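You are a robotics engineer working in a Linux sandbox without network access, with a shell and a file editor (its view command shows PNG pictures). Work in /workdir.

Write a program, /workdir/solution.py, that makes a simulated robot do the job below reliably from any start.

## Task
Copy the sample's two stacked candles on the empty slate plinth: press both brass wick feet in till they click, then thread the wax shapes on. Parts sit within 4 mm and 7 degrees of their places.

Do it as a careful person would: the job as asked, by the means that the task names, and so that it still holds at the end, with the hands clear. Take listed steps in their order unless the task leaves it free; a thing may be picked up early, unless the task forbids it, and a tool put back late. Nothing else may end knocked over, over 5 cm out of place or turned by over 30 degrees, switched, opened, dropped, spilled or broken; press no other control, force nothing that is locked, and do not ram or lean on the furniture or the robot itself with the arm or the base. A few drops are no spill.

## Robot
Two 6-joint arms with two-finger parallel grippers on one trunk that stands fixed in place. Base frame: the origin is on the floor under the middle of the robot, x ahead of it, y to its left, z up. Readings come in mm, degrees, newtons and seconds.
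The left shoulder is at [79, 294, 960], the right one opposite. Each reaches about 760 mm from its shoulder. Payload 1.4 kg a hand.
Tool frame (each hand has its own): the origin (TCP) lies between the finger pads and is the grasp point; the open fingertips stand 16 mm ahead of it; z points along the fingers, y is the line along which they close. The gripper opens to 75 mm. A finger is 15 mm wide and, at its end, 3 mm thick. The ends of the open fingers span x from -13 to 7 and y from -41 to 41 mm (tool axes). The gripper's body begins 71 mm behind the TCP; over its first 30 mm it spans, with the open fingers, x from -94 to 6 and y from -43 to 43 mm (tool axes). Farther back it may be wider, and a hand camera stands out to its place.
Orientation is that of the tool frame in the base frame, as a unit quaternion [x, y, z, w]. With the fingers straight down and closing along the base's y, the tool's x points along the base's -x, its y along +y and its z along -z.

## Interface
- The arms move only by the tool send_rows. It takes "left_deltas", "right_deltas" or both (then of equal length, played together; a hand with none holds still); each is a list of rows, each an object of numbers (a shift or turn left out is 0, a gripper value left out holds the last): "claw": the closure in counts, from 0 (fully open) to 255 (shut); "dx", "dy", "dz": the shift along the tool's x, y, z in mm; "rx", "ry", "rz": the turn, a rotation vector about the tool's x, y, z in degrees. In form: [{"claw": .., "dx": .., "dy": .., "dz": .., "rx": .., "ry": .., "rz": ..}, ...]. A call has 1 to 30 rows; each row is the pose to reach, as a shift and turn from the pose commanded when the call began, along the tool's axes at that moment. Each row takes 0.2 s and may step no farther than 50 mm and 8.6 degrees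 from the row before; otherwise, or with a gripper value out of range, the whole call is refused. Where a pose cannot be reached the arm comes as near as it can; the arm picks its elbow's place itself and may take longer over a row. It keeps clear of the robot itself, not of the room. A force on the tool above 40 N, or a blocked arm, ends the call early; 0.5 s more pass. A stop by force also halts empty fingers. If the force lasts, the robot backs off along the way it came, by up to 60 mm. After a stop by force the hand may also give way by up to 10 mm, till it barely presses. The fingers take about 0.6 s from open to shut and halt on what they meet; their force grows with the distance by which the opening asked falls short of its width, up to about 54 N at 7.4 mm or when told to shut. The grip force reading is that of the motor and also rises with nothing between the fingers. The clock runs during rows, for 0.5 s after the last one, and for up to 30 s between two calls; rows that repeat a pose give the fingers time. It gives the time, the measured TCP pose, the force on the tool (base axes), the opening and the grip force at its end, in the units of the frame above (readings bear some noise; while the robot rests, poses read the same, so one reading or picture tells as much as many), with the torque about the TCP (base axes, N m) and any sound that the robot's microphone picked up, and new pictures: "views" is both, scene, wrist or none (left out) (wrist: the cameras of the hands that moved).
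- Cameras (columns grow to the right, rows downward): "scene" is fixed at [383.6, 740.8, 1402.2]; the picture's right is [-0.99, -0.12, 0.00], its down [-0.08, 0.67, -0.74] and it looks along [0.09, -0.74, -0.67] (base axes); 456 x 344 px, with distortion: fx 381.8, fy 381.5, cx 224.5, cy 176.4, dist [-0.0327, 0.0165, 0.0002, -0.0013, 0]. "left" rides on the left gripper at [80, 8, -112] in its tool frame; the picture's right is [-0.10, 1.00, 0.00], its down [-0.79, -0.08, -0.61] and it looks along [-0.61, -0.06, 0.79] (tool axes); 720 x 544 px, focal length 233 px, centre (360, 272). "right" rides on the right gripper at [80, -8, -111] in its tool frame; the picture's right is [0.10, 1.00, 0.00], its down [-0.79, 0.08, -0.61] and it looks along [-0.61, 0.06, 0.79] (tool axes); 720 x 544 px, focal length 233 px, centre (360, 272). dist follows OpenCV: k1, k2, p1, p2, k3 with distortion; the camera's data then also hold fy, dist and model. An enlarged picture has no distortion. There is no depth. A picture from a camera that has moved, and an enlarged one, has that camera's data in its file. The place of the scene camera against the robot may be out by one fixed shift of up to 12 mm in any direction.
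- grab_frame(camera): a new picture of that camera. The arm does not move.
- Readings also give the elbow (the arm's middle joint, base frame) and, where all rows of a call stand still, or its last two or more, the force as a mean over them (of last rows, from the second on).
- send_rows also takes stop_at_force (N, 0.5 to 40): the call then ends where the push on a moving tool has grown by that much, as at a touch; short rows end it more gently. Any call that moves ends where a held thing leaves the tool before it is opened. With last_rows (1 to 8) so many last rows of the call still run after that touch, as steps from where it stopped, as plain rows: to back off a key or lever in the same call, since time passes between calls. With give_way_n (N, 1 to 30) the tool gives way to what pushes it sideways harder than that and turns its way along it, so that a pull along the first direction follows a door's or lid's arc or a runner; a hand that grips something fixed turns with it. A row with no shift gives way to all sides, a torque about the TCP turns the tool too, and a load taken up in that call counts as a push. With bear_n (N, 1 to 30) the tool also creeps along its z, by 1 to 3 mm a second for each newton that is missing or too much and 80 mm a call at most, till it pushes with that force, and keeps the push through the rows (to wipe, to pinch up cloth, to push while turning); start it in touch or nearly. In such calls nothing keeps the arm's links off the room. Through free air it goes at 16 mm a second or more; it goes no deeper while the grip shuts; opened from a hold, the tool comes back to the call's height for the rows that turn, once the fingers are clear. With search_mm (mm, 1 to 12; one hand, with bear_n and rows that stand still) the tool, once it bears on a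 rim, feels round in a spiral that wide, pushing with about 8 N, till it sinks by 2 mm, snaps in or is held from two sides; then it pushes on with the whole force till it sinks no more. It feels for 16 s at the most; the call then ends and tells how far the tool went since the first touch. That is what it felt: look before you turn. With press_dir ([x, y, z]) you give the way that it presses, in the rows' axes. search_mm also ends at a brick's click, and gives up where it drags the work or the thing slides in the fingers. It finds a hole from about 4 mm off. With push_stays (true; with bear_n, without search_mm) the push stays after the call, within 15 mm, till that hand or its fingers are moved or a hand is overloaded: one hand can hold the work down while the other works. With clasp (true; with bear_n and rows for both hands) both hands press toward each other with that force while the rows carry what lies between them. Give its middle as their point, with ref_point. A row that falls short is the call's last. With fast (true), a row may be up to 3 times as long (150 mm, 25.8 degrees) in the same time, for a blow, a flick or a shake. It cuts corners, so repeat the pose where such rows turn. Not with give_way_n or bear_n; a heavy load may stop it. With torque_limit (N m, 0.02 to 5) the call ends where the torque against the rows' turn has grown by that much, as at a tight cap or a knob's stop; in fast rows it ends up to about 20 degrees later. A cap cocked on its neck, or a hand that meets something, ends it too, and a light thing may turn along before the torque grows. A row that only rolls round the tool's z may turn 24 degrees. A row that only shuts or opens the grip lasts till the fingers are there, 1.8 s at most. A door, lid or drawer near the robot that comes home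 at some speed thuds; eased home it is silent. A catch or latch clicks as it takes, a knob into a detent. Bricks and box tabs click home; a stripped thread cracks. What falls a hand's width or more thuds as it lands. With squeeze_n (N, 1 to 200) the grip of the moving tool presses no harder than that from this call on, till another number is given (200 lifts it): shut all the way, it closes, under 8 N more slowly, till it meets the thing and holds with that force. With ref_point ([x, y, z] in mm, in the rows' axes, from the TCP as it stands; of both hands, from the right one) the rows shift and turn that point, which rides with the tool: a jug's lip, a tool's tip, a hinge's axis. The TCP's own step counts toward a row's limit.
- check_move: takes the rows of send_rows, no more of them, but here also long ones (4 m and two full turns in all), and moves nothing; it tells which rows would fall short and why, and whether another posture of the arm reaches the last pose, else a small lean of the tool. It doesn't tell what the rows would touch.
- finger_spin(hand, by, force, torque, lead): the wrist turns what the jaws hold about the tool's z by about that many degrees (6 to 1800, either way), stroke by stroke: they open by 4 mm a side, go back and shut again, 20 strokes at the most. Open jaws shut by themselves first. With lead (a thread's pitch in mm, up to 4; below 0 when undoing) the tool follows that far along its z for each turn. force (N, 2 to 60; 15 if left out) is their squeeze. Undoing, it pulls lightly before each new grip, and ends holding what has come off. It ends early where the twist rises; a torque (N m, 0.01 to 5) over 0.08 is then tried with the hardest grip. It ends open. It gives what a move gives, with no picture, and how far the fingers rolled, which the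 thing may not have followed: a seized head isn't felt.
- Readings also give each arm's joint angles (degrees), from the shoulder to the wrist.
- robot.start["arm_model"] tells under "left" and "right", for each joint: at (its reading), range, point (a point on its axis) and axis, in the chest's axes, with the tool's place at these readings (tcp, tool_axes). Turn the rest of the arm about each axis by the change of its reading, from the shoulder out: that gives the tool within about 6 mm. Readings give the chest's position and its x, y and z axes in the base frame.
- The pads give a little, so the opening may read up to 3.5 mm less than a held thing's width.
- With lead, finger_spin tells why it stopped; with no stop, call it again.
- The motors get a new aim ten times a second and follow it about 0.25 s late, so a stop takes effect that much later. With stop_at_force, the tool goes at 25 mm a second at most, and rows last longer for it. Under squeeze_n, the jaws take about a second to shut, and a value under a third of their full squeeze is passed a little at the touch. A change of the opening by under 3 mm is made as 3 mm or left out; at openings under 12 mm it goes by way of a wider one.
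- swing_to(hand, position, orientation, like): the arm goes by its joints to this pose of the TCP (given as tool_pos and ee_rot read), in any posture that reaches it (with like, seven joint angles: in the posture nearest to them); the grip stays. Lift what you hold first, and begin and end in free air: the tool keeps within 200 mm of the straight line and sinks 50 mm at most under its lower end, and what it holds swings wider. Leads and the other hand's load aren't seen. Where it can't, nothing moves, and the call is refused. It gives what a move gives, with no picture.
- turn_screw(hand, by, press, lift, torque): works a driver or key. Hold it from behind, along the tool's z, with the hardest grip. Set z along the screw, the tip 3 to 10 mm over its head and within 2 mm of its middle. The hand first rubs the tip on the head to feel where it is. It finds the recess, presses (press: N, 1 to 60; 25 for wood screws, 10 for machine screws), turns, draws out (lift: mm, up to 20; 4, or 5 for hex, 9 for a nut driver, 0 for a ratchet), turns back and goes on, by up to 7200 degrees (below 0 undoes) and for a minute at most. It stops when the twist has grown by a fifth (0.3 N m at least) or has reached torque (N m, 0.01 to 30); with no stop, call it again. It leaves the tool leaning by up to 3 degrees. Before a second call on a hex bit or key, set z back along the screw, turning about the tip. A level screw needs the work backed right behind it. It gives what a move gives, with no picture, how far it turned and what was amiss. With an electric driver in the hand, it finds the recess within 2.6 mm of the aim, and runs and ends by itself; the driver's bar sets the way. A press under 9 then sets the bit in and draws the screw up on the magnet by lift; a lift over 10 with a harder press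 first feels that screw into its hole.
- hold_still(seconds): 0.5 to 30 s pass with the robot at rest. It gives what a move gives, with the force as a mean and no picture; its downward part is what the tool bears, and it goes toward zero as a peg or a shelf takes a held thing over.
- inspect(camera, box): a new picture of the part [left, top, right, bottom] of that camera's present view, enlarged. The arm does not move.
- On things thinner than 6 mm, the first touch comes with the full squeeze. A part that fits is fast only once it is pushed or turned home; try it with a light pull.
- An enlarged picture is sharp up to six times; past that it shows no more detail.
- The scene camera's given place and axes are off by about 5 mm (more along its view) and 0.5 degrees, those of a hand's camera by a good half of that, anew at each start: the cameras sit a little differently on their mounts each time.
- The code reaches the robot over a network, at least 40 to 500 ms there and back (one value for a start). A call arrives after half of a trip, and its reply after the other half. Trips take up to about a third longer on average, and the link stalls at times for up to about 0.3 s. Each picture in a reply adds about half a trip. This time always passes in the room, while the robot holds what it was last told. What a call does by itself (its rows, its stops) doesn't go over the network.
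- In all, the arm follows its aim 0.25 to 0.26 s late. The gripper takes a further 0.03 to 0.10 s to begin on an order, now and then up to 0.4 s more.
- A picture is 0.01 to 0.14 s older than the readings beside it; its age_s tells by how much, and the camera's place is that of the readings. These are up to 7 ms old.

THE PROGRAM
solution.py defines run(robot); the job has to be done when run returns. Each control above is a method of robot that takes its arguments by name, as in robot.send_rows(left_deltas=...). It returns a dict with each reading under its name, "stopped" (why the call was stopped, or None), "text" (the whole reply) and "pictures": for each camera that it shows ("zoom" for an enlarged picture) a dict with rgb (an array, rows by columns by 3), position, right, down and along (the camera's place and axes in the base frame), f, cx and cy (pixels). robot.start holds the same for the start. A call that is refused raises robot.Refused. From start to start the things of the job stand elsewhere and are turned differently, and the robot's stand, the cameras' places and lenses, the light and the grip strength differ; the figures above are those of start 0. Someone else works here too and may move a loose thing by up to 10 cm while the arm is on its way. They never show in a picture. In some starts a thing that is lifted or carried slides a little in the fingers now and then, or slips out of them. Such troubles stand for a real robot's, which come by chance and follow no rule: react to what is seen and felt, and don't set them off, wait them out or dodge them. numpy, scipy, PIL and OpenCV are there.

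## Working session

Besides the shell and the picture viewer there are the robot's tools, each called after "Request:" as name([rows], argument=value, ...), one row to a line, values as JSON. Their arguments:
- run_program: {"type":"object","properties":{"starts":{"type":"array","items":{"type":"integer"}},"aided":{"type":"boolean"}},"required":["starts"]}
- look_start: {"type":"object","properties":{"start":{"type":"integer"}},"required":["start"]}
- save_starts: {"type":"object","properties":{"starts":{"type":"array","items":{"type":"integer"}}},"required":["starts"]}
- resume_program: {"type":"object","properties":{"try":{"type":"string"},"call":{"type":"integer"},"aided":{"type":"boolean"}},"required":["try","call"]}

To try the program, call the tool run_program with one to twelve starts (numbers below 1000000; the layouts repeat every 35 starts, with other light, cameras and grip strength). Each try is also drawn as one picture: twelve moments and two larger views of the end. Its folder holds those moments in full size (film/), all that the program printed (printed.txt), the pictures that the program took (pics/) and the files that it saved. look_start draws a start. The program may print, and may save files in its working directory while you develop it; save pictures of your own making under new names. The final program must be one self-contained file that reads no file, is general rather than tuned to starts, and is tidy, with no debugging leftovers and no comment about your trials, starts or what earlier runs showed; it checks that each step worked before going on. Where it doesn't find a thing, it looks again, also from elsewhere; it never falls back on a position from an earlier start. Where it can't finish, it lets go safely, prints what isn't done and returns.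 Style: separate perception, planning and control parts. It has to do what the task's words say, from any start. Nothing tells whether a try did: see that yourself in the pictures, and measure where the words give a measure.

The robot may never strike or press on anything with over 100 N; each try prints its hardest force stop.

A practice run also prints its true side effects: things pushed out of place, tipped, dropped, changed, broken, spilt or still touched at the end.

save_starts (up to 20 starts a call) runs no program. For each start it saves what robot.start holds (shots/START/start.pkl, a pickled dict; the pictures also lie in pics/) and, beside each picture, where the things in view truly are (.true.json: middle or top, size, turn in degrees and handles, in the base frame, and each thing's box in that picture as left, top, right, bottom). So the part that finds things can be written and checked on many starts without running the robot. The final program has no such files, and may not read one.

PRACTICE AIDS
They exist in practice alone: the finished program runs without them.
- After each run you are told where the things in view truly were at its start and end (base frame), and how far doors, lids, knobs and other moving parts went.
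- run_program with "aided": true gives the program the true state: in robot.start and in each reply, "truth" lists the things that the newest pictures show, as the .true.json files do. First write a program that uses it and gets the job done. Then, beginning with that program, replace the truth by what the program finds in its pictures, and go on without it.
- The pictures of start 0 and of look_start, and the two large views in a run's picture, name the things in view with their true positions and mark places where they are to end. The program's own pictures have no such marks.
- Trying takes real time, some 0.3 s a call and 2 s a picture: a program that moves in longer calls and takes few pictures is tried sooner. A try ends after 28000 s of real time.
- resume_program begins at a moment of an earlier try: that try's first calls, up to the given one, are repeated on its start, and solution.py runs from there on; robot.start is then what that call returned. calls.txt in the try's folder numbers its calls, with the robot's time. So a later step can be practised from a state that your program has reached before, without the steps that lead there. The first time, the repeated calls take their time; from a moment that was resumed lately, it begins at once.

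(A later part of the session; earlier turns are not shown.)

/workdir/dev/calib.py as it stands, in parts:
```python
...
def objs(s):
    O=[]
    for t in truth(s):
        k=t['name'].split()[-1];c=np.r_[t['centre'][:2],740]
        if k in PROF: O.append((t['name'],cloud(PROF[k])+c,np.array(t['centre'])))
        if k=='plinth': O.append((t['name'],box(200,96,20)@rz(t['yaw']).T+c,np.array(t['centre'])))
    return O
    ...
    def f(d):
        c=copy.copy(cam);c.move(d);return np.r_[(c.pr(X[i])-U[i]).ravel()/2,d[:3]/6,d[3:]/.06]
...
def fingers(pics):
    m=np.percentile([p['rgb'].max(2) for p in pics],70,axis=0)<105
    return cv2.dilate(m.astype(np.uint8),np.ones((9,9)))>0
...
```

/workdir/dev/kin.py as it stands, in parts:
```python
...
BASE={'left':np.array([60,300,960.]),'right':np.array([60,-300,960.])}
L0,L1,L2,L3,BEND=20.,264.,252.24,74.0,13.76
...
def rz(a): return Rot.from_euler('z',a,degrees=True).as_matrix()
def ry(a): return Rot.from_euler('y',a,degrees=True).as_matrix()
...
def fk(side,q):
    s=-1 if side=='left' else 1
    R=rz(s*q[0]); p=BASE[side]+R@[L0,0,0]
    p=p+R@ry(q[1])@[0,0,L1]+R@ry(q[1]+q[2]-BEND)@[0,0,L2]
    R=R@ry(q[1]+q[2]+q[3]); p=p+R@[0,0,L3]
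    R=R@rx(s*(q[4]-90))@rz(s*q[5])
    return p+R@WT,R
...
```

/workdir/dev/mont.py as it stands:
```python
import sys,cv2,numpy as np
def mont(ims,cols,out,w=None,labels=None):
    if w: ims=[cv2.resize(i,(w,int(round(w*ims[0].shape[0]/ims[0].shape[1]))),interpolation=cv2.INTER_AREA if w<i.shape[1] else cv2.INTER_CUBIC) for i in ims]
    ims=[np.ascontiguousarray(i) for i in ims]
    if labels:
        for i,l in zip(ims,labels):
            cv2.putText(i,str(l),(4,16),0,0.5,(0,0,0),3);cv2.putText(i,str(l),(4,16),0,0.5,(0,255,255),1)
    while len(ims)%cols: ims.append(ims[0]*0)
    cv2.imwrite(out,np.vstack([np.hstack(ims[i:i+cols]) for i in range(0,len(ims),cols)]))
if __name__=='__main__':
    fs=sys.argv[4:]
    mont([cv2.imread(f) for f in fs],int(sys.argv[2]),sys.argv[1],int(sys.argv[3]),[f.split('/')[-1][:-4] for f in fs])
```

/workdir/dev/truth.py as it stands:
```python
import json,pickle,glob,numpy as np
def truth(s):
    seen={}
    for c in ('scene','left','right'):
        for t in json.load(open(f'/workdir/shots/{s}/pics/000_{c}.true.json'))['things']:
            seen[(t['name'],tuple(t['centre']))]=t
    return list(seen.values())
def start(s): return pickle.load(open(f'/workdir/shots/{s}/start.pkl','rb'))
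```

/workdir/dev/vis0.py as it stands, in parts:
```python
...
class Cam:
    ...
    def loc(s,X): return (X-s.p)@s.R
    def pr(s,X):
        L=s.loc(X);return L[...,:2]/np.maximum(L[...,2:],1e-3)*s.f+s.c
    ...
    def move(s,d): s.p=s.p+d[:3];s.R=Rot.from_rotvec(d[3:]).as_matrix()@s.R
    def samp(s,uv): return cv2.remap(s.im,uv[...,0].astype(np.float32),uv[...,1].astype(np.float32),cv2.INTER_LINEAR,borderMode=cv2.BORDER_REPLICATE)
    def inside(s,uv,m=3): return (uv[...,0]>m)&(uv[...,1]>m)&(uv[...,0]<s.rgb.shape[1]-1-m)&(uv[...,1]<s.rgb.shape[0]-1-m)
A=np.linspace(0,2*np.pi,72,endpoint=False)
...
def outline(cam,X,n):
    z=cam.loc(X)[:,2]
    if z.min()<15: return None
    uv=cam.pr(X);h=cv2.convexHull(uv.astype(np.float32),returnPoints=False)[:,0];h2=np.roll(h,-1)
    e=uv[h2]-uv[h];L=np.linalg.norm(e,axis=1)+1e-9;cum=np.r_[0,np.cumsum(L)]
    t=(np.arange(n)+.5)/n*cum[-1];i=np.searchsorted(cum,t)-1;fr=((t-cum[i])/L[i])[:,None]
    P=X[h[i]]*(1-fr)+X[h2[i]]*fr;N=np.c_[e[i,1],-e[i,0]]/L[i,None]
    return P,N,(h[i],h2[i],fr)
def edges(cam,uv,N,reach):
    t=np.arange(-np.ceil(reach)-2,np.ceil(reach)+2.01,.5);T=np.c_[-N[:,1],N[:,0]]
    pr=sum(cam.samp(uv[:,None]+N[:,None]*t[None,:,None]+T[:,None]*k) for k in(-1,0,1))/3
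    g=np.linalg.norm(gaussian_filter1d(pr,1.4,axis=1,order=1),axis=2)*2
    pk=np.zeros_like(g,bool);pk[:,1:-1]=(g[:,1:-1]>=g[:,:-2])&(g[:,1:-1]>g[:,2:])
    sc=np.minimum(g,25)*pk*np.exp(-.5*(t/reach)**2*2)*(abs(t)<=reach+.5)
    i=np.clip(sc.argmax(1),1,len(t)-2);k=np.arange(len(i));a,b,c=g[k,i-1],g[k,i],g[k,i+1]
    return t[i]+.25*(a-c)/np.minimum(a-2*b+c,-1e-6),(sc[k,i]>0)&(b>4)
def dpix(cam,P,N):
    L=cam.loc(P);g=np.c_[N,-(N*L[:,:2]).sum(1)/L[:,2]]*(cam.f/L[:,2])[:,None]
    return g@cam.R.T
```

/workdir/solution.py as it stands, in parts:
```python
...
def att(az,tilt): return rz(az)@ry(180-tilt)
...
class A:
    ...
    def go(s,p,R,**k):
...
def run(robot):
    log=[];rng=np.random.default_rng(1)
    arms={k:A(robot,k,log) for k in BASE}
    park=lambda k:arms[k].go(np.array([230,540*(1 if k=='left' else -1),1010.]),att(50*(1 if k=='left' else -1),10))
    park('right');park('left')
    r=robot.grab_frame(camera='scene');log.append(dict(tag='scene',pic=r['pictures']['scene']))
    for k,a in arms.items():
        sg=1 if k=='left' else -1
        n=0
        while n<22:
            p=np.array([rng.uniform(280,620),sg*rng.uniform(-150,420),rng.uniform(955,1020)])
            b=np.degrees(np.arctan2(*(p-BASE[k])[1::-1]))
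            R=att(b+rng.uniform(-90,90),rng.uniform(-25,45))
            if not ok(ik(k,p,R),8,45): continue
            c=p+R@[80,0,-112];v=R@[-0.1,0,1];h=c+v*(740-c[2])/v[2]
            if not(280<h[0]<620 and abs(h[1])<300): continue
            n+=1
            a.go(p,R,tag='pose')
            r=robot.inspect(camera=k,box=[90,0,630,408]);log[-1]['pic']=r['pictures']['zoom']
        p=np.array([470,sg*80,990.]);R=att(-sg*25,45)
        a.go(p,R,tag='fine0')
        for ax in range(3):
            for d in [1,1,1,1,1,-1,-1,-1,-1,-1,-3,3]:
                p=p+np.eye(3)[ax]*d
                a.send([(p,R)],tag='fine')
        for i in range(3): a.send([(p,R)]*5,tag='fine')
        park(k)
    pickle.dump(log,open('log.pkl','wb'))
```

```bash
cd /workdir/dev && cat > errm2.py <<'E'
import pickle
from vis0 import *
from kin import *
np.set_printoptions(precision=2,suppress=True,linewidth=200)
for s,side in ((8,'right'),(32,'right')):
    D=pickle.load(open(f'cal{s}.pkl','rb'))
    E=sorted([d for d in D if d['side']==side],key=lambda d:d['q'][0]);print(s,side)
    for d in E:
        p,R=fk(side,d['q']);dR=d['cam'].R@d['R0'].T;pt=d['cam'].p+dR@(p-d['p0']);w=Rot.from_matrix(dR).as_rotvec(degrees=True)
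        print(d['q'].round(0),p.round(0),pt-p,w,rz(-d['q'][0])@w)
E
python3 errm2.py
```

```text
8 right
[-37.  -8. 109.  66.  52. -69.] [ 321. -406. 1007.] [ 8.57  6.26 -6.13] [ 4.88  2.06 -2.34] [ 2.69  4.56 -2.34]
[-22.  24.  84.  60.  49. -72.] [ 471. -384.  957.] [ 6.26  4.58 -5.11] [ 4.03  3.37 -2.23] [ 2.47  4.64 -2.23]
[-13.  30.  73.  73.  48. -84.] [ 483. -318.  968.] [ 5.13  2.65 -3.65] [ 3.13  3.94 -2.55] [ 2.14  4.55 -2.55]
[ -8. -13. 118.  65.  73. -56.] [ 294. -318.  970.] [ 2.94  1.34 -9.12] [ 2.82  3.06 -2.93] [ 2.38  3.41 -2.93]
[  3. -12. 117.  62.  98.  30.] [ 293. -288.  971.] [-2.17 -2.57 -9.51] [ 2.44  2.76 -2.71] [ 2.59  2.62 -2.71]
[ 7. 20. 85. 75. 90.  3.] [ 377. -261.  963.] [ 0.44 -5.01 -6.17] [ 1.54  3.16 -3.17] [ 1.9   2.96 -3.17]
[ 7. 22. 80. 76. 91. 24.] [ 395. -245.  970.] [-1.25 -6.41 -5.95] [ 1.75  3.14 -3.31] [ 2.1   2.92 -3.31]
[10. 11. 86. 60. 99. 20.] [ 435. -241. 1010.] [ -0.17  -7.11 -11.2 ] [ 2.4   3.37 -2.12] [ 2.98  2.87 -2.12]
[ 11.  25.  75.  72.  84. -37.] [ 438. -238.  970.] [ 1.11 -5.65 -8.3 ] [ 1.4   3.53 -3.07] [ 2.03  3.21 -3.07]
[ 11.  -2. 100.  69.  84. -24.] [ 334. -246. 1007.] [ 0.92 -4.27 -9.45] [ 1.63  3.6  -2.62] [ 2.29  3.22 -2.62]
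[ 11.   0. 100.  80. 100.  86.] [ 324. -233.  997.] [-5.08 -4.74 -8.05] [ 1.93  2.79 -3.11] [ 2.45  2.35 -3.11]
[17.  9. 96. 39. 98. 12.] [ 465. -194.  995.] [  3.81  -9.99 -13.54] [ 2.13  4.01 -1.63] [ 3.21  3.22 -1.63]
[20.  5. 97. 63. 92. 10.] [ 355. -190.  988.] [ 0.2  -7.86 -9.53] [ 1.17  3.75 -2.49] [ 2.4   3.11 -2.49]
[ 23.   4.  94.  67.  82. -27.] [ 348. -172. 1007.] [ 1.72 -8.47 -9.91] [ 0.6   3.89 -2.79] [ 2.1   3.34 -2.79]
[ 26.  -3. 107.  52. 101.  23.] [ 358. -174.  990.] [  1.36 -10.87 -12.15] [ 1.29  3.77 -2.19] [ 2.8   2.84 -2.19]
[ 35.   7.  87.  71.  85. -17.] [ 324. -111. 1019.] [  2.16 -11.18  -9.93] [-0.32  3.89 -2.76] [ 1.98  3.36 -2.76]
[ 37.   4. 104.  54.  87.  -7.] [ 317. -104.  962.] [  3.2  -12.39 -10.68] [-0.36  3.96 -2.65] [ 2.09  3.38 -2.65]
[ 38.  17.  83.  78.  67. -85.] [325. -63. 983.] [ 2.28 -7.89 -7.07] [-1.45  3.78 -3.12] [ 1.18  3.87 -3.12]
[39. 38. 53. 52. 94.  6.] [ 485.   30. 1007.] [  6.94 -12.56 -14.64] [-0.3   4.46 -1.61] [ 2.55  3.67 -1.61]
[ 41.   3.  97.  76.  80. -67.] [ 283. -121.  994.] [ 2.26 -9.14 -8.97] [-1.05  3.43 -3.05] [ 1.47  3.27 -3.05]
[ 45.  31.  68.  79.  90. -24.] [335. -48. 961.] [  4.77 -13.51  -8.24] [-1.37  3.1  -3.47] [ 1.22  3.16 -3.47]
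[ 48.  16.  91.  41.  78. -19.] [335.  35. 972.] [  7.06 -11.82 -13.96] [-1.71  4.46 -1.89] [ 2.16  4.26 -1.89]
32 right
[-36.  -8. 109.  66.  52. -69.] [ 322. -405. 1009.] [-3.23 -3.12  4.81] [ 1.94 -0.84 -1.64] [ 2.06  0.48 -1.64]
[-22.  23.  85.  60.  49. -72.] [ 470. -384.  958.] [-2.92 -1.96  4.39] [ 1.89 -0.19 -1.43] [ 1.82  0.54 -1.43]
[-13.  29.  73.  73.  48. -84.] [ 481. -317.  970.] [-2.26 -2.44  4.28] [ 1.5   0.17 -1.55] [ 1.42  0.51 -1.55]
[ -7. -13. 118.  64.  73. -56.] [ 294. -317.  969.] [-2.56 -0.34  3.58] [ 1.59 -0.76 -2.04] [ 1.68 -0.55 -2.04]
[  3. -13. 117.  62.  98.  30.] [ 293. -289.  971.] [0.11 1.81 3.47] [ 1.95 -1.14 -1.81] [ 1.88 -1.25 -1.81]
[ 7. 20. 85. 75. 90.  3.] [ 377. -260.  963.] [-0.11  1.81  2.09] [ 1.4  -0.84 -2.22] [ 1.29 -1.   -2.22]
[ 7. 22. 81. 76. 91. 24.] [ 393. -243.  971.] [0.11 0.84 2.25] [ 1.34 -1.01 -2.48] [ 1.21 -1.16 -2.48]
[10. 11. 85. 60. 99. 19.] [ 435. -242. 1013.] [-2.22 -0.73 -3.47] [ 3.03 -1.6  -1.  ] [ 2.69 -2.12 -1.  ]
[ 11.  25.  74.  72.  84. -37.] [ 438. -239.  972.] [-2.05 -0.36  2.44] [ 1.59 -0.47 -2.27] [ 1.48 -0.76 -2.27]
[ 11.  -2.  99.  69.  83. -24.] [ 335. -246. 1009.] [-2.79  1.92  2.87] [ 1.78 -0.54 -1.83] [ 1.65 -0.87 -1.83]
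[ 12.   0.  99.  80. 101.  86.] [ 324. -233.  998.] [ 7.77 -0.41  6.62] [ 2.07  0.52 -2.43] [ 2.13  0.08 -2.43]
[17.  9. 96. 39. 99. 12.] [ 465. -194.  995.] [-1.06  1.74  6.53] [ 2.03  0.39 -1.41] [ 2.06 -0.22 -1.41]
[21.  5. 97. 63. 93. 10.] [ 355. -190.  988.] [-2.47  2.8   2.9 ] [ 1.86 -0.44 -1.8 ] [ 1.59 -1.06 -1.8 ]
[ 24.   4.  94.  67.  82. -27.] [ 348. -169. 1007.] [-3.52  0.62  2.31] [ 1.58 -0.04 -2.02] [ 1.43 -0.67 -2.02]
[ 26.  -3. 106.  52. 101.  23.] [ 358. -174.  990.] [-2.27  2.01  3.03] [ 2.17 -0.25 -1.59] [ 1.85 -1.17 -1.59]
[ 36.   7.  87.  71.  85. -17.] [ 324. -111. 1020.] [-3.29  1.16  1.38] [ 1.57  0.26 -2.06] [ 1.43 -0.7  -2.06]
[ 37.   4. 104.  54.  88.  -7.] [ 317. -104.  962.] [-3.53  0.62  1.63] [ 1.58  0.27 -1.95] [ 1.42 -0.74 -1.95]
[ 38.  17.  83.  77.  67. -85.] [325. -63. 984.] [-1.9  -2.05  1.9 ] [ 0.57  0.54 -2.32] [ 0.78  0.08 -2.32]
[39. 38. 52. 53. 94.  5.] [ 485.   29. 1008.] [-0.5  -0.16 -1.24] [ 2.    1.08 -1.13] [ 2.24 -0.41 -1.13]
[ 41.   3.  97.  76.  81. -67.] [ 283. -121.  993.] [-3.53 -0.    1.86] [ 0.99  0.36 -2.39] [ 0.98 -0.39 -2.39]
[ 45.  31.  69.  79.  90. -24.] [336. -50. 960.] [-2.75  0.86 -0.21] [ 1.15  0.15 -2.49] [ 0.92 -0.7  -2.49]
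[ 48.  16.  91.  41.  78. -19.] [335.  35. 971.] [-3.65 -1.07  1.27] [ 0.98  1.2  -1.51] [ 1.55  0.07 -1.51]
```

```bash
cd /workdir/dev && cat > ba.py <<'E'
import pickle,sys
from calib import *
np.set_printoptions(precision=2,suppress=True,linewidth=220)
for s in (0,8,32):
    D=pickle.load(open(f'cal{s}.pkl','rb'));O=[list(o) for o in objs(s)];n=len(D);m=len(O)
    masks={k:fingers([{'rgb':d['cam'].rgb} for d in D if d['side']==k]) for k in BASE}
    NV=6*n+3*m+8+m+1;tot=np.zeros(NV)
    prior=np.r_[np.tile([.001]*3+[10]*3,n),np.tile([10,10,4e4],m),[1e3,.1,.1,1e3]*2,np.ones(m),1]
    for reach in (6,4,3,2,1.5):
        H=np.diag(prior);b=-prior*tot;b[:6*n]=0;res=[]
        for i,d in enumerate(D):
            cam=d['cam'];cam.im=cam.rgb.astype(np.float32);mask=masks[d['side']];sd=6*n+3*m+4*(d['side']=='right')
            for j,o in enumerate(O):
                ol=outline(cam,o[1],120 if 'plinth' in o[0] else 40)
                if ol is None: continue
                P,N,ix=ol;uv=cam.pr(P);k=cam.inside(uv,reach+2)
                if k.sum()<8: continue
                t,good=edges(cam,uv,N,reach);k&=good;k[k]&=~mask[uv[k,1].astype(int),uv[k,0].astype(int)]
                g=dpix(cam,P,N);x=uv-cam.c;rad=(x*N).sum(1)
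                J=np.c_[-g,np.cross(g,P-cam.p),g[:,:2],np.cross(P-o[2],g)[:,2]*('plinth' in o[0]),rad,N,rad*(x**2).sum(1)/cam.f**2,np.linalg.norm(g,axis=1),np.ones(len(g))][k]
                ix=np.r_[6*i+np.arange(6),6*n+3*j+np.arange(3),sd+np.arange(4),6*n+3*m+8+j,NV-1]
                r=t[k]-J[:,9:]@tot[ix[9:]];w=4/(1+(r/(reach/3))**2);res.append(r)
                H[np.ix_(ix,ix)]+=J.T@(J*w[:,None]);b[ix]+=J.T@(w*r)
            del cam.im
        x=np.linalg.solve(H,b);tot+=x
        for i,d in enumerate(D): d['cam'].move(x[6*i:6*i+6]);d['H']=H[6*i:6*i+6,6*i:6*i+6]
        for j,o in enumerate(O):
            e=x[6*n+3*j:][:3];o[1]=(o[1]-o[2])@rz(np.degrees(e[2])).T+o[2]+[e[0],e[1],0]
    print(s,'med',np.median(abs(np.concatenate(res))),'lens',tot[6*n+3*m:][:8]*([100,1,1,100]*2),'pxbias',tot[-1]);print([(o[0].replace(' wax',''),round(v,2)) for o,v in zip(O,tot[6*n+3*m+8:].tolist())])
    pickle.dump(D,open(f'ba{s}.pkl','wb'));pickle.dump(O,open(f'obj{s}.pkl','wb'))
E
time python3 ba.py
cat > errm3.py <<'E'
import pickle
from vis0 import *
from kin import *
import kin
np.set_printoptions(precision=2,suppress=True,linewidth=220)
def jac(side,q,pc):
    p,R=fk(side,q);loc=R.T@(pc-p);J=[]
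    for i in range(6):
        d=np.eye(6)[i]*1e-3;p2,R2=fk(side,q+d);J.append(np.r_[p2+R2@loc-pc,Rot.from_matrix(R2@R.T).as_rotvec(degrees=True)]/1e-3)
    return np.array(J).T,R
def pe(side,q):
    c=lambda a:np.cos(np.radians(a));e=L1*c(q[1]);w=e+L2*c(q[1]+q[2]-BEND);p,R=fk(side,q)
    return 9.81e-3*(1.4*e/2+1.0*(e+w)/2+.45*w+.4*(w+L3*c(q[1:4].sum()))+.8*((p+R@[-44,0,-100])[2]-960))
def feats(side,d):
    q=d['q'];J,R=jac(side,q,d['p0']);M=np.zeros((6,6));M[:3,:3]=R;M[3:,3:]=R
    tau=np.array([(pe(side,q+np.eye(6)[i]*.01)-pe(side,q))/np.radians(.01) for i in range(6)])
    r=d['p0']-BASE[side];B=np.array([np.r_[np.cross(e,r)*np.pi/180,e] for e in np.eye(3)]).T
    a=rz(q[0]*(-1 if side=='left' else 1))
    Ln=np.array([np.r_[v,0,0,0] for v in (a@ry(q[1])[:,2],a@ry(q[1]+q[2]-BEND)[:,2],a@ry(q[1:4].sum())[:,2],a[:,1])]).T
    return dict(off=(J,4),mount=(M,np.r_[3,3,3,.3,.3,.3]),bt=(np.eye(6)[:,:3],5),br=(B[:,:2],1),sag=(-J*tau,.3),gain=(J*(q-[10,15,85,65,90,0])/57.3,1),back=(J*np.sign(d['dq']),.3),ln=(Ln,3),
      s1=(np.c_[J*np.sin(np.radians(q)),J*np.cos(np.radians(q))],1))
for s in (0,8,32):
  D=pickle.load(open(f'ba{s}.pkl','rb'))
  for side in BASE:
    E=[d for d in D if d['side']==side];F=[feats(side,d) for d in E]
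    y=np.array([np.r_[d['cam'].p-d['p0'],Rot.from_matrix(d['cam'].R@d['R0'].T).as_rotvec(degrees=True)] for d in E])
    S=np.diag([1,1,1,57.3,57.3,57.3]);W=np.array([np.linalg.cholesky(np.linalg.inv(9*S@np.linalg.inv(d['H'])@S+np.diag([.04]*3+[.002]*3))).T for d in E])
    print(s,side)
    for ex in ([],['bt'],['bt','br'],['sag'],['gain'],['back'],['ln'],['bt','br','sag'],['bt','br','sag','back']):
        ks=['off','mount']+ex;A=np.array([np.concatenate([f[k][0] for k in ks],1) for f in F]);sg=np.concatenate([np.ones(F[0][k][0].shape[1])*F[0][k][1] for k in ks])
        w=np.ones(len(E))
        for it in range(5):
            x=np.linalg.lstsq(np.r_[(W@A*w[:,None,None]).reshape(-1,len(sg)),np.diag(1/sg)],np.r_[((W@y[...,None])[...,0]*w[:,None]).ravel(),sg*0],rcond=None)[0]
            r=y-A@x;c=((W@r[...,None])**2).sum((1,2));w=1/np.sqrt(1+c/(3*np.median(c)))
        print('   ',ex,round(np.median(c),1),1.48*np.median(abs(r),0),x if len(ex)==4 else '')
E
python3 errm3.py
```

```text
0 med 0.1403612856581009 lens [-0.08 -0.1  -0.67  0.04 -0.12  0.06 -0.79  0.06] pxbias -0.13724126719878865
[('empty slate plinth', -0.45), ('red disc', -0.16), ('cream rosette', 0.19), ('green saucer', 0.07), ('yellow disc', -0.08), ('pink rosette', 0.07), ('blue cone', 0.06), ('teal disc', -0.16), ('orange ball', -0.09), ('purple rosette', 0.08), ('cream saucer', 0.15), ('red ball', -0.24), ('footed wick', -0.01), ('footed wick', 0.04)]
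8 med 0.15107298640601918 lens [-0.34  0.07 -0.5  -0.09 -0.34 -0.51 -0.72 -0.05] pxbias -0.15485395040810596
[('empty slate plinth', -0.61), ('red disc', -0.22), ('cream rosette', 0.13), ('green saucer', 0.02), ('yellow disc', -0.25), ('pink rosette', -0.05), ('blue cone', 0.04), ('teal disc', -0.26), ('orange ball', -0.11), ('purple rosette', 0.1), ('cream saucer', 0.08), ('red ball', -0.24), ('footed wick', -0.02), ('footed wick', -0.02)]
32 med 0.16285710042647017 lens [ 0.04 -0.04 -0.28 -0.02 -0.    0.19 -1.18  0.08] pxbias -0.18064821675641202
[('empty slate plinth', -0.27), ('red disc', -0.03), ('cream rosette', 0.21), ('green saucer', 0.06), ('yellow disc', -0.07), ('pink rosette', 0.11), ('blue cone', 0.1), ('teal disc', -0.29), ('orange ball', -0.06), ('purple rosette', 0.17), ('cream saucer', 0.23), ('red ball', -0.19), ('footed wick', -0.02), ('footed wick', 0.09)]
0 left
    [] 33.0 [2.06 1.77 1.28 0.21 0.33 0.09] 
    ['bt'] 15.2 [1.12 0.63 0.75 0.18 0.21 0.15] 
    ['bt', 'br'] 10.9 [0.7  0.48 0.48 0.09 0.14 0.17] 
    ['sag'] 26.4 [1.56 1.93 0.95 0.21 0.25 0.09] 
    ['gain'] 26.5 [1.65 1.97 1.07 0.2  0.24 0.09] 
    ['back'] 17.7 [2.06 1.95 0.83 0.26 0.28 0.13] 
    ['ln'] 15.5 [1.42 1.28 1.11 0.21 0.18 0.1 ] 
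    ['bt', 'br', 'sag'] 8.0 [0.52 0.69 0.4  0.08 0.05 0.17] 
    ['bt', 'br', 'sag', 'back'] 0.9 [0.2  0.33 0.33 0.04 0.03 0.03] [ 0.13  0.07 -0.16 -1.66  0.33 -0.77 -1.4  -0.78  3.38  0.25 -0.04  0.03 -6.27 -1.48 -2.53  0.02 -0.68  0.    0.04  0.05  0.18  0.37  0.   -0.11 -0.01  0.   -0.01 -0.03 -0.02]
0 right
    [] 68.9 [1.4  2.09 1.29 0.11 0.23 0.18] 
    ['bt'] 18.3 [1.79 0.97 0.62 0.1  0.31 0.18] 
    ['bt', 'br'] 11.5 [0.41 0.65 0.84 0.08 0.13 0.16] 
    ['sag'] 41.4 [1.18 1.97 1.06 0.12 0.22 0.16] 
    ['gain'] 26.4 [1.01 0.96 1.1  0.13 0.17 0.22] 
    ['back'] 35.9 [0.86 1.49 1.19 0.11 0.29 0.15] 
    ['ln'] 43.1 [0.67 1.75 0.9  0.11 0.23 0.18] 
    ['bt', 'br', 'sag'] 6.8 [0.48 0.6  0.44 0.04 0.07 0.15] 
    ['bt', 'br', 'sag', 'back'] 1.6 [0.27 0.31 0.34 0.05 0.04 0.04] [-0.08 -0.24 -0.65  1.29 -0.93 -3.95 -4.42 -2.25  1.27  0.17 -0.04  0.03  5.87 -0.22 -4.12 -0.11 -0.46  0.    0.04  0.13  0.23  0.5   0.   -0.12  0.    0.01 -0.   -0.03 -0.04]
8 left
    [] 27.2 [2.33 1.39 0.89 0.23 0.43 0.14] 
    ['bt'] 21.9 [2.32 0.89 0.92 0.23 0.39 0.13] 
    ['bt', 'br'] 10.3 [0.82 0.64 0.4  0.1  0.13 0.13] 
    ['sag'] 24.1 [1.97 1.43 0.73 0.23 0.42 0.14] 
    ['gain'] 22.1 [2.11 1.03 0.71 0.22 0.41 0.15] 
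    ['back'] 15.4 [2.24 0.71 0.91 0.2  0.4  0.06] 
    ['ln'] 24.5 [1.61 0.8  0.89 0.21 0.33 0.13] 
    ['bt', 'br', 'sag'] 6.2 [0.61 0.51 0.32 0.06 0.08 0.14] 
    ['bt', 'br', 'sag', 'back'] 2.0 [0.52 0.22 0.27 0.04 0.08 0.03] [-0.07 -0.14  0.45 -0.55 -0.71 -2.14  1.66  1.57  1.87 -0.09 -0.08 -0.02  1.11 -1.53 -5.51  0.13 -1.06 -0.    0.05  0.05  0.16  0.47 -0.   -0.11 -0.   -0.   -0.02 -0.02 -0.  ]
8 right
    [] 230.6 [3.31 4.82 2.21 0.35 0.17 0.25] 
    ['bt'] 33.8 [2.96 0.92 0.97 0.21 0.51 0.15] 
    ['bt', 'br'] 12.4 [0.71 1.02 0.4  0.13 0.16 0.11] 
    ['sag'] 164.9 [2.83 4.53 1.64 0.33 0.27 0.16] 
    ['gain'] 133.7 [0.66 2.37 1.57 0.28 0.26 0.52] 
    ['back'] 199.8 [3.2  4.06 1.57 0.37 0.24 0.27] 
    ['ln'] 184.6 [2.07 3.75 1.5  0.35 0.25 0.14] 
    ['bt', 'br', 'sag'] 8.8 [0.81 0.71 0.59 0.05 0.13 0.11] 
    ['bt', 'br', 'sag', 'back'] 2.1 [0.49 0.27 0.48 0.04 0.08 0.05] [-0.58 -0.4   0.42  2.98 -2.27  2.6  -2.43 -4.51  5.23  0.32  0.35  0.13 14.66 -3.47 -8.3  -0.01 -1.02 -0.    0.06  0.05  0.33  0.38 -0.   -0.11 -0.05 -0.05 -0.01 -0.03 -0.02]
32 left
    [] 30.4 [1.86 1.8  0.93 0.22 0.37 0.12] 
    ['bt'] 21.0 [1.69 0.74 0.85 0.26 0.28 0.11] 
    ['bt', 'br'] 11.7 [0.81 0.63 0.57 0.11 0.17 0.13] 
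    ['sag'] 29.0 [1.48 1.79 0.52 0.24 0.3  0.12] 
    ['gain'] 27.3 [1.87 1.36 0.68 0.24 0.37 0.14] 
    ['back'] 19.2 [1.8  0.81 0.88 0.22 0.35 0.09] 
    ['ln'] 17.5 [1.33 1.05 0.78 0.2  0.23 0.11] 
    ['bt', 'br', 'sag'] 8.2 [0.64 0.47 0.35 0.06 0.07 0.13] 
    ['bt', 'br', 'sag', 'back'] 2.3 [0.47 0.22 0.54 0.05 0.09 0.03] [ 0.83  0.32 -0.78  0.08  3.14 -0.89 -2.23 -1.38 -4.08  0.08 -0.01  0.04 -0.06 -3.38 -3.   -0.02 -0.9  -0.    0.03  0.14  0.2   0.54  0.   -0.12 -0.01  0.    0.01 -0.03 -0.01]
32 right
    [] 24.1 [2.09 1.55 1.04 0.26 0.51 0.19] 
    ['bt'] 24.9 [3.03 1.4  0.8  0.21 0.59 0.21] 
    ['bt', 'br'] 9.1 [0.6  0.89 0.53 0.14 0.11 0.17] 
    ['sag'] 19.1 [1.86 1.77 0.66 0.27 0.4  0.21] 
    ['gain'] 20.6 [1.59 1.64 0.82 0.25 0.35 0.17] 
    ['back'] 25.7 [2.21 1.92 0.71 0.26 0.48 0.14] 
    ['ln'] 17.3 [1.85 1.76 0.81 0.23 0.45 0.21] 
    ['bt', 'br', 'sag'] 6.6 [0.61 0.6  0.42 0.08 0.09 0.18] 
    ['bt', 'br', 'sag', 'back'] 1.6 [0.38 0.41 0.36 0.05 0.08 0.04] [-0.3   0.47 -0.29 -1.07 -1.31  2.06 -0.12 -0.09 -1.56 -0.1   0.14  0.02 -3.97 -2.92  0.86 -0.05 -0.89 -0.    0.03  0.09  0.15  0.59 -0.   -0.13 -0.    0.01 -0.02 -0.03 -0.03]
real	0m8.689s
user	0m8.355s
sys	0m0.439s
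```

```bash
cd /workdir/dev && cat > shelf.py <<'E'
from vis0 import *
from truth import *
from mont import mont
import json,pickle
ims=[]
for s in (14,30,17,27):
    p=start(s)['pictures']['scene'];c=Cam(p);im=cv2.resize(p['rgb'][...,::-1],None,fx=2,fy=2,interpolation=cv2.INTER_CUBIC)
    K=np.array([[p['f'],0,p['cx']],[0,p['fy'],p['cy']],[0,0,1]])
    B=np.array([[x,y,z] for x in(-100,160) for y in(-450,450) for z in(843,893)],float)
    for i in range(8):
        for b in (1,2,4):
            if i&b==0:
                L=c.loc(np.linspace(B[i],B[i|b],30));L=L[L[:,2]>.8*np.hypot(L[:,0],L[:,1])]
                if len(L): cv2.polylines(im,[(cv2.projectPoints(L,np.zeros(3),np.zeros(3),K,p['dist'])[0]*2).astype(np.int32)],0,(0,255,0))
    ims.append(im)
mont(ims,2,'a.png',700)
p=pickle.load(open('../runs/004_start32/z.pkl','rb'))[2]['pictures']['zoom'];c=Cam(p);d=start(32)
R=Rot.from_quat(d['right_ee_rot']).as_matrix();R=Rot.from_rotvec([1.6,0.1,-2],degrees=True).as_matrix()@R;t=np.array(d['right_tool_pos'])+[-3,1,2]
X,Z=np.meshgrid(np.arange(120,-120,-.25),np.arange(-150,30,.25))
im=c.samp(c.pr(np.stack([X,X*0,Z],-1)@R.T+t));im=(255*(im/255)**.6).astype(np.uint8)[...,::-1].copy()
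for x in range(-100,121,20): cv2.line(im,((120-x)*4,0),((120-x)*4,720),(0,200,0));cv2.putText(im,str(x),((120-x)*4,710),0,.4,(0,0,255))
for z in range(-140,30,20): cv2.line(im,(0,(z+150)*4),(960,(z+150)*4),(0,200,0));cv2.putText(im,str(z),(0,(z+150)*4),0,.4,(0,0,255))
cv2.imwrite('b.png',im)
E
python3 shelf.py
```

```text
(no output)
```

View /workdir/dev/a.png

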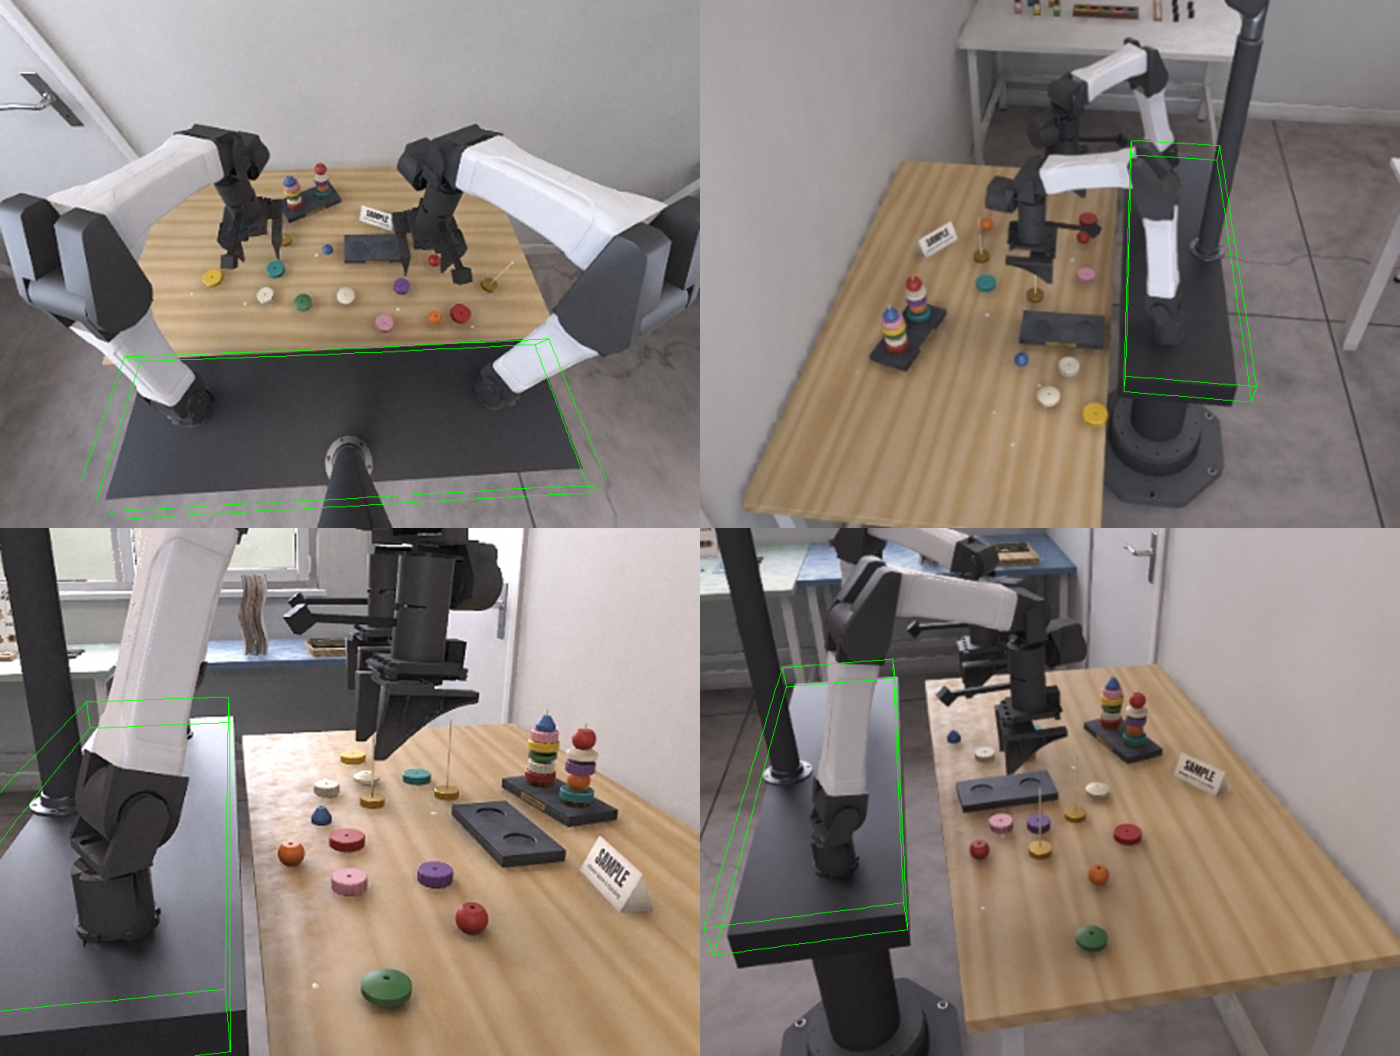

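View /workdir/dev/b.png

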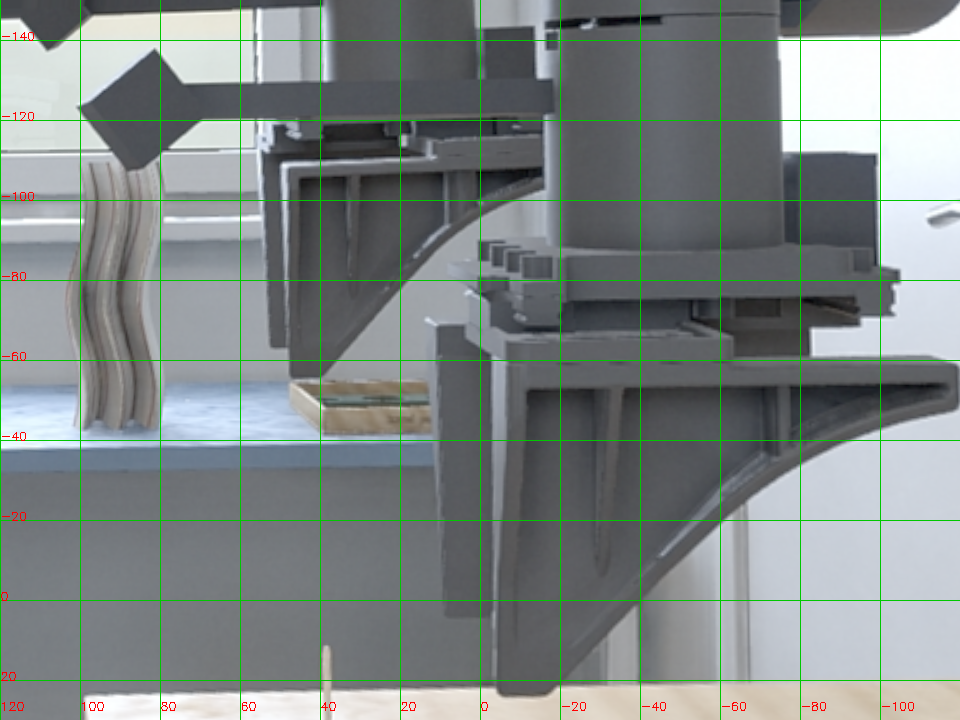

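```bash
cd /workdir/dev && sed '/^def run/,$d' ../solution.py > old_base.py && cat old_base.py > ../solution.py && cat >> ../solution.py <<'E'
def run(robot):
    log=[]
    arms={k:A(robot,k,log) for k in BASE}
    for k,a in arms.items():
        sg=1 if k=='left' else -1
        a.go(np.array([420,sg*220,1020.]),att(0,45))
        for claw in (0,70,140,210):
            r=robot.send_rows(**{k+'_deltas':[{'claw':claw}]*4})
            z=robot.inspect(camera=k,box=[270,190,450,326])
            log.append(dict(side=k,r=r,pic=z['pictures']['zoom'],tag='finger',claw=claw))
    pickle.dump(log,open('log.pkl','wb'))
E
```

```text
(no output)
```

Request:
run_program(starts=[32])

```text
start 32: the program ran to its end; ended at 18 s after 18 calls; force stops 0; side effects: none; picture: runs/006_start32/film.png
truly, at the start (base frame, mm): empty slate plinth middle [429.0, 38.0, 750.0], turned -93.0 degrees; red wax disc middle [324.0, 34.0, 748.0], turned 78.0 degrees; cream wax rosette middle [379.0, 212.0, 749.0], turned -90.0 degrees; green wax saucer middle [532.0, 36.0, 751.0], turned -166.0 degrees; yellow wax disc middle [438.0, 334.0, 748.0], turned 155.0 degrees; pink wax rosette middle [293.0, -105.0, 749.0], turned -55.0 degrees; blue wax cone middle [572.0, 163.0, 753.0], turned 9.0 degrees; teal wax disc middle [494.0, 461.0, 748.0], turned -80.0 degrees; orange wax ball middle [327.0, -197.0, 755.0], turned -99.0 degrees; purple wax rosette middle [494.0, -141.0, 749.0], turned -79.0 degrees; cream wax saucer middle [493.0, 231.0, 751.0], turned -65.0 degrees; red wax ball middle [406.0, -214.0, 755.0], turned 31.0 degrees; footed wick middle [307.0, 169.0, 811.0], turned -157.0 degrees; footed wick middle [539.0, -42.0, 811.0], turned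 -79.0 degrees; sample sign middle [689.0, -95.0, 766.0], turned -100.0 degrees
truly, at the end (base frame, mm): empty slate plinth middle [429.0, 38.0, 750.0], turned -93.0 degrees; red wax disc middle [324.0, 34.0, 748.0], turned 78.0 degrees; cream wax rosette middle [379.0, 212.0, 749.0], turned -90.0 degrees; green wax saucer middle [532.0, 36.0, 751.0], turned -166.0 degrees; yellow wax disc middle [438.0, 334.0, 748.0], turned 155.0 degrees; pink wax rosette middle [293.0, -105.0, 749.0], turned -55.0 degrees; blue wax cone middle [572.0, 163.0, 753.0], turned 9.0 degrees; teal wax disc middle [494.0, 461.0, 748.0], turned -80.0 degrees; orange wax ball middle [327.0, -197.0, 755.0], turned -99.0 degrees; purple wax rosette middle [494.0, -141.0, 749.0], turned -79.0 degrees; cream wax saucer middle [493.0, 231.0, 751.0], turned -65.0 degrees; red wax ball middle [406.0, -214.0, 755.0], turned 31.0 degrees; footed wick middle [307.0, 169.0, 811.0], turned -157.0 degrees; footed wick middle [539.0, -42.0, 811.0], turned -79.0 degrees; finished sample middle [720.0, 110.0, 818.0], turned -55.0 degrees; sample sign middle [689.0, -95.0, 766.0], turned -100.0 degrees
```

```bash
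cd /workdir/dev && python3 - <<'E'
import pickle,cv2,numpy as np
from mont import mont
from vis0 import *
from truth import *
np.set_printoptions(precision=4,suppress=True)
L=[e for e in pickle.load(open('../runs/006_start32/log.pkl','rb')) if e['tag']=='finger']
print([e['r'][e['side']+'_gripper_width'] for e in L])
mont([(255*(L[i]['pic']['rgb'][...,::-1]/255)**.6).astype(np.uint8) for i in (0,2,4,7)],2,'a.png')
for side in ('left','right'):
    M=[]
    for s in range(35):
        d=start(s);m=d['arm_model'][side];R=np.array(m['tool_axes']).T;c=Cam(d['pictures'][side])
        M.append(np.r_[R.T@(c.p-np.array(m['tcp'])-[0,0,960]),Rot.from_matrix(R.T@c.R).as_rotvec(degrees=True)])
    print(np.mean(M,0),np.std(M,0))
E
```

```text
[74.9, 54.1, 34.1, 13.0, 74.9, 54.1, 34.1, 13.0]
[  80.0428    7.7888 -112.6473  -28.4377  -31.372    91.7704] [0.6188 0.5179 0.2055 0.0647 0.0468 0.0425]
[  79.9966   -7.9157 -112.1473  -30.5619  -27.724    81.1054] [0.6827 0.5271 0.1744 0.0579 0.0511 0.0441]
```

View /workdir/dev/a.png

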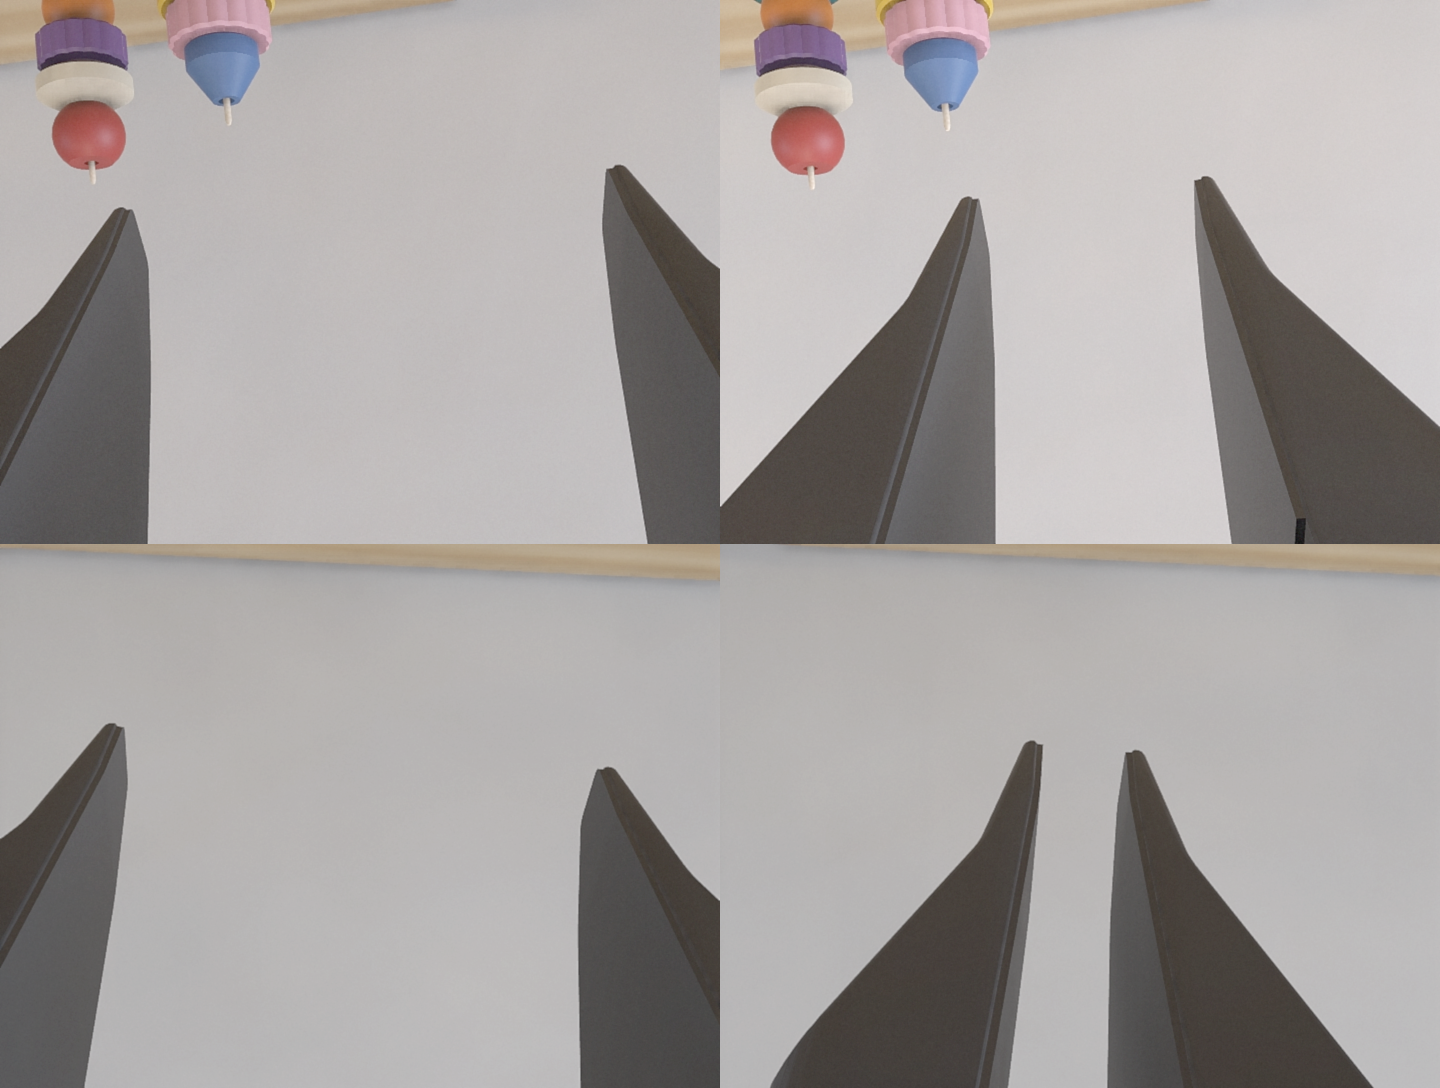

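```bash
cd /workdir/dev && cat > fing.py <<'E'
import pickle,cv2,numpy as np
from vis0 import *
from truth import *
from scipy.optimize import least_squares
from scipy.ndimage import map_coordinates,distance_transform_edt as edt
np.set_printoptions(precision=2,suppress=True,linewidth=200)
L=[e for e in pickle.load(open('../runs/006_start32/log.pkl','rb')) if e['tag']=='finger']
MT={'left':([80.04,7.79,-112.65],[-28.4377,-31.372,91.7704]),'right':([80,-7.92,-112.15],[-30.5619,-27.724,81.1054])}
def cam(pic,side):
    c=Cam(pic);c.p=np.array(MT[side][0]);c.R=Rot.from_rotvec(MT[side][1],degrees=True).as_matrix();return c
for e in L:
    e['c']=cam(e['pic'],e['side']);m=cv2.resize(e['pic']['rgb'].max(2),None,fx=3,fy=3,interpolation=cv2.INTER_CUBIC)<140
    e['sd']=(edt(~m)-edt(m))/3;e['w']=e['r'][e['side']+'_gripper_width']
def lines(x):
    xf,xb,x3,x4,d1,d2,zk,d3,xo=x[:9]
    return [((xf,d1,15),(xo,d2,zk)),((xo,d2,zk),(xo,d3,-14)),((xf,0,16),(xb,0,16)),((xb,0,16),(x3,0,-5)),((x3,0,-5),(x4,0,-22)),((xf,0,16),(xf,d1,16))]
def pts(x,w,n=8):
    t=np.linspace(.1,.9,n)[:,None];P=np.concatenate([np.array(a)*(1-t)+np.array(b)*t for a,b in lines(x)])+[0,w/2,0];D=np.concatenate([np.tile(np.subtract(b,a),(n,1)) for a,b in lines(x)])
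    return np.r_[P,P*[1,-1,1]],np.r_[D,D*[1,-1,1]]
x0=np.r_[6,-5,-26,-45,2.5,6,1,15,6,np.zeros(6)]
def f(x):
    r=[]
    for e in L:
        uv=e['c'].pr(pts(x,e['w'])[0]-x[9+3*(e['side']=='right'):][:3]);r.append(map_coordinates(e['sd'],(uv[:,::-1].T+.5)*3-.5,order=1)*e['c'].inside(uv))
    return np.r_[np.concatenate(r),(x-x0)*.02,(x[0]-6)*10,(x[8]-6)*2]
s=least_squares(f,x0,loss='soft_l1');x=s.x;print(x,np.median(abs(s.fun)),np.percentile(abs(s.fun),90))
for side in MT:
    T=[]
    for st in range(35):
        c=cam(start(st)['pictures'][side],side);P,D=pts(x,74.9);p0=c.p.copy()
        g=cv2.GaussianBlur(c.im.max(2),(0,0),.7)
        uv=c.pr(P);d=c.pr(P+D*.01)-uv;N=np.c_[d[:,1],-d[:,0]];N/=np.linalg.norm(N,axis=1)[:,None]
        G=np.stack(np.meshgrid(*[np.arange(-6,6.1,.75)]*3),-1).reshape(-1,1,3);U=c.pr(P-G)
        sc=np.minimum(np.linalg.norm(c.samp(U+N)-c.samp(U-N),axis=2),40).sum(1);c.p=p0+G[sc.argmax(),0]
        for reach in (2,1.5,1.5):
            t,ok=edges(c,c.pr(P),N,reach);J=-dpix(c,P,N);w=ok/(1+(t/.5)**2);c.p=c.p+np.linalg.solve(J.T@(J*w[:,None]),J.T@(w*t))
        T.append(c.p-p0)
    T=np.array(T);print(side,T.mean(0),T.std(0),np.linalg.norm(T-T.mean(0),axis=1).round(1),T[[0,8,32]])
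E
python3 fing.py
```

```text
[  5.99  -6.   -22.61 -31.04   3.14   5.92  -2.65   8.1    6.39  -1.78  -1.57  -1.31   0.01   0.04  -0.71] 0.5857779710116989 1.8125980197967924
left [ 0.22 -0.53  2.85] [2.08 1.77 2.45] [3.9 3.  2.2 4.2 1.9 6.  1.1 1.7 3.9 4.2 3.4 4.5 2.2 3.4 4.1 2.7 1.9 4.8 4.1 3.3 1.9 1.2 4.3 3.  3.7 4.  2.3 2.1 7.3 5.7 2.2 3.9 4.2 3.  4.1] [[-1.37 -1.23  6.36]
 [ 2.87  1.7   4.55]
 [-1.87 -1.58 -0.65]]
right [0.3  0.16 2.07] [2.6  1.8  3.18] [5.  3.3 2.8 4.2 1.9 4.3 5.4 4.6 7.2 5.7 5.6 3.1 5.  2.5 5.2 6.  1.2 3.4 1.4 5.5 7.2 3.9 1.6 3.9 2.9 2.4 4.4 2.1 4.1 6.4 3.1 7.8 2.  2.8 6.5] [[-3.57 -2.97  2.73]
 [-0.28 -4.57  7.48]
 [ 0.06  0.1   0.04]]
```

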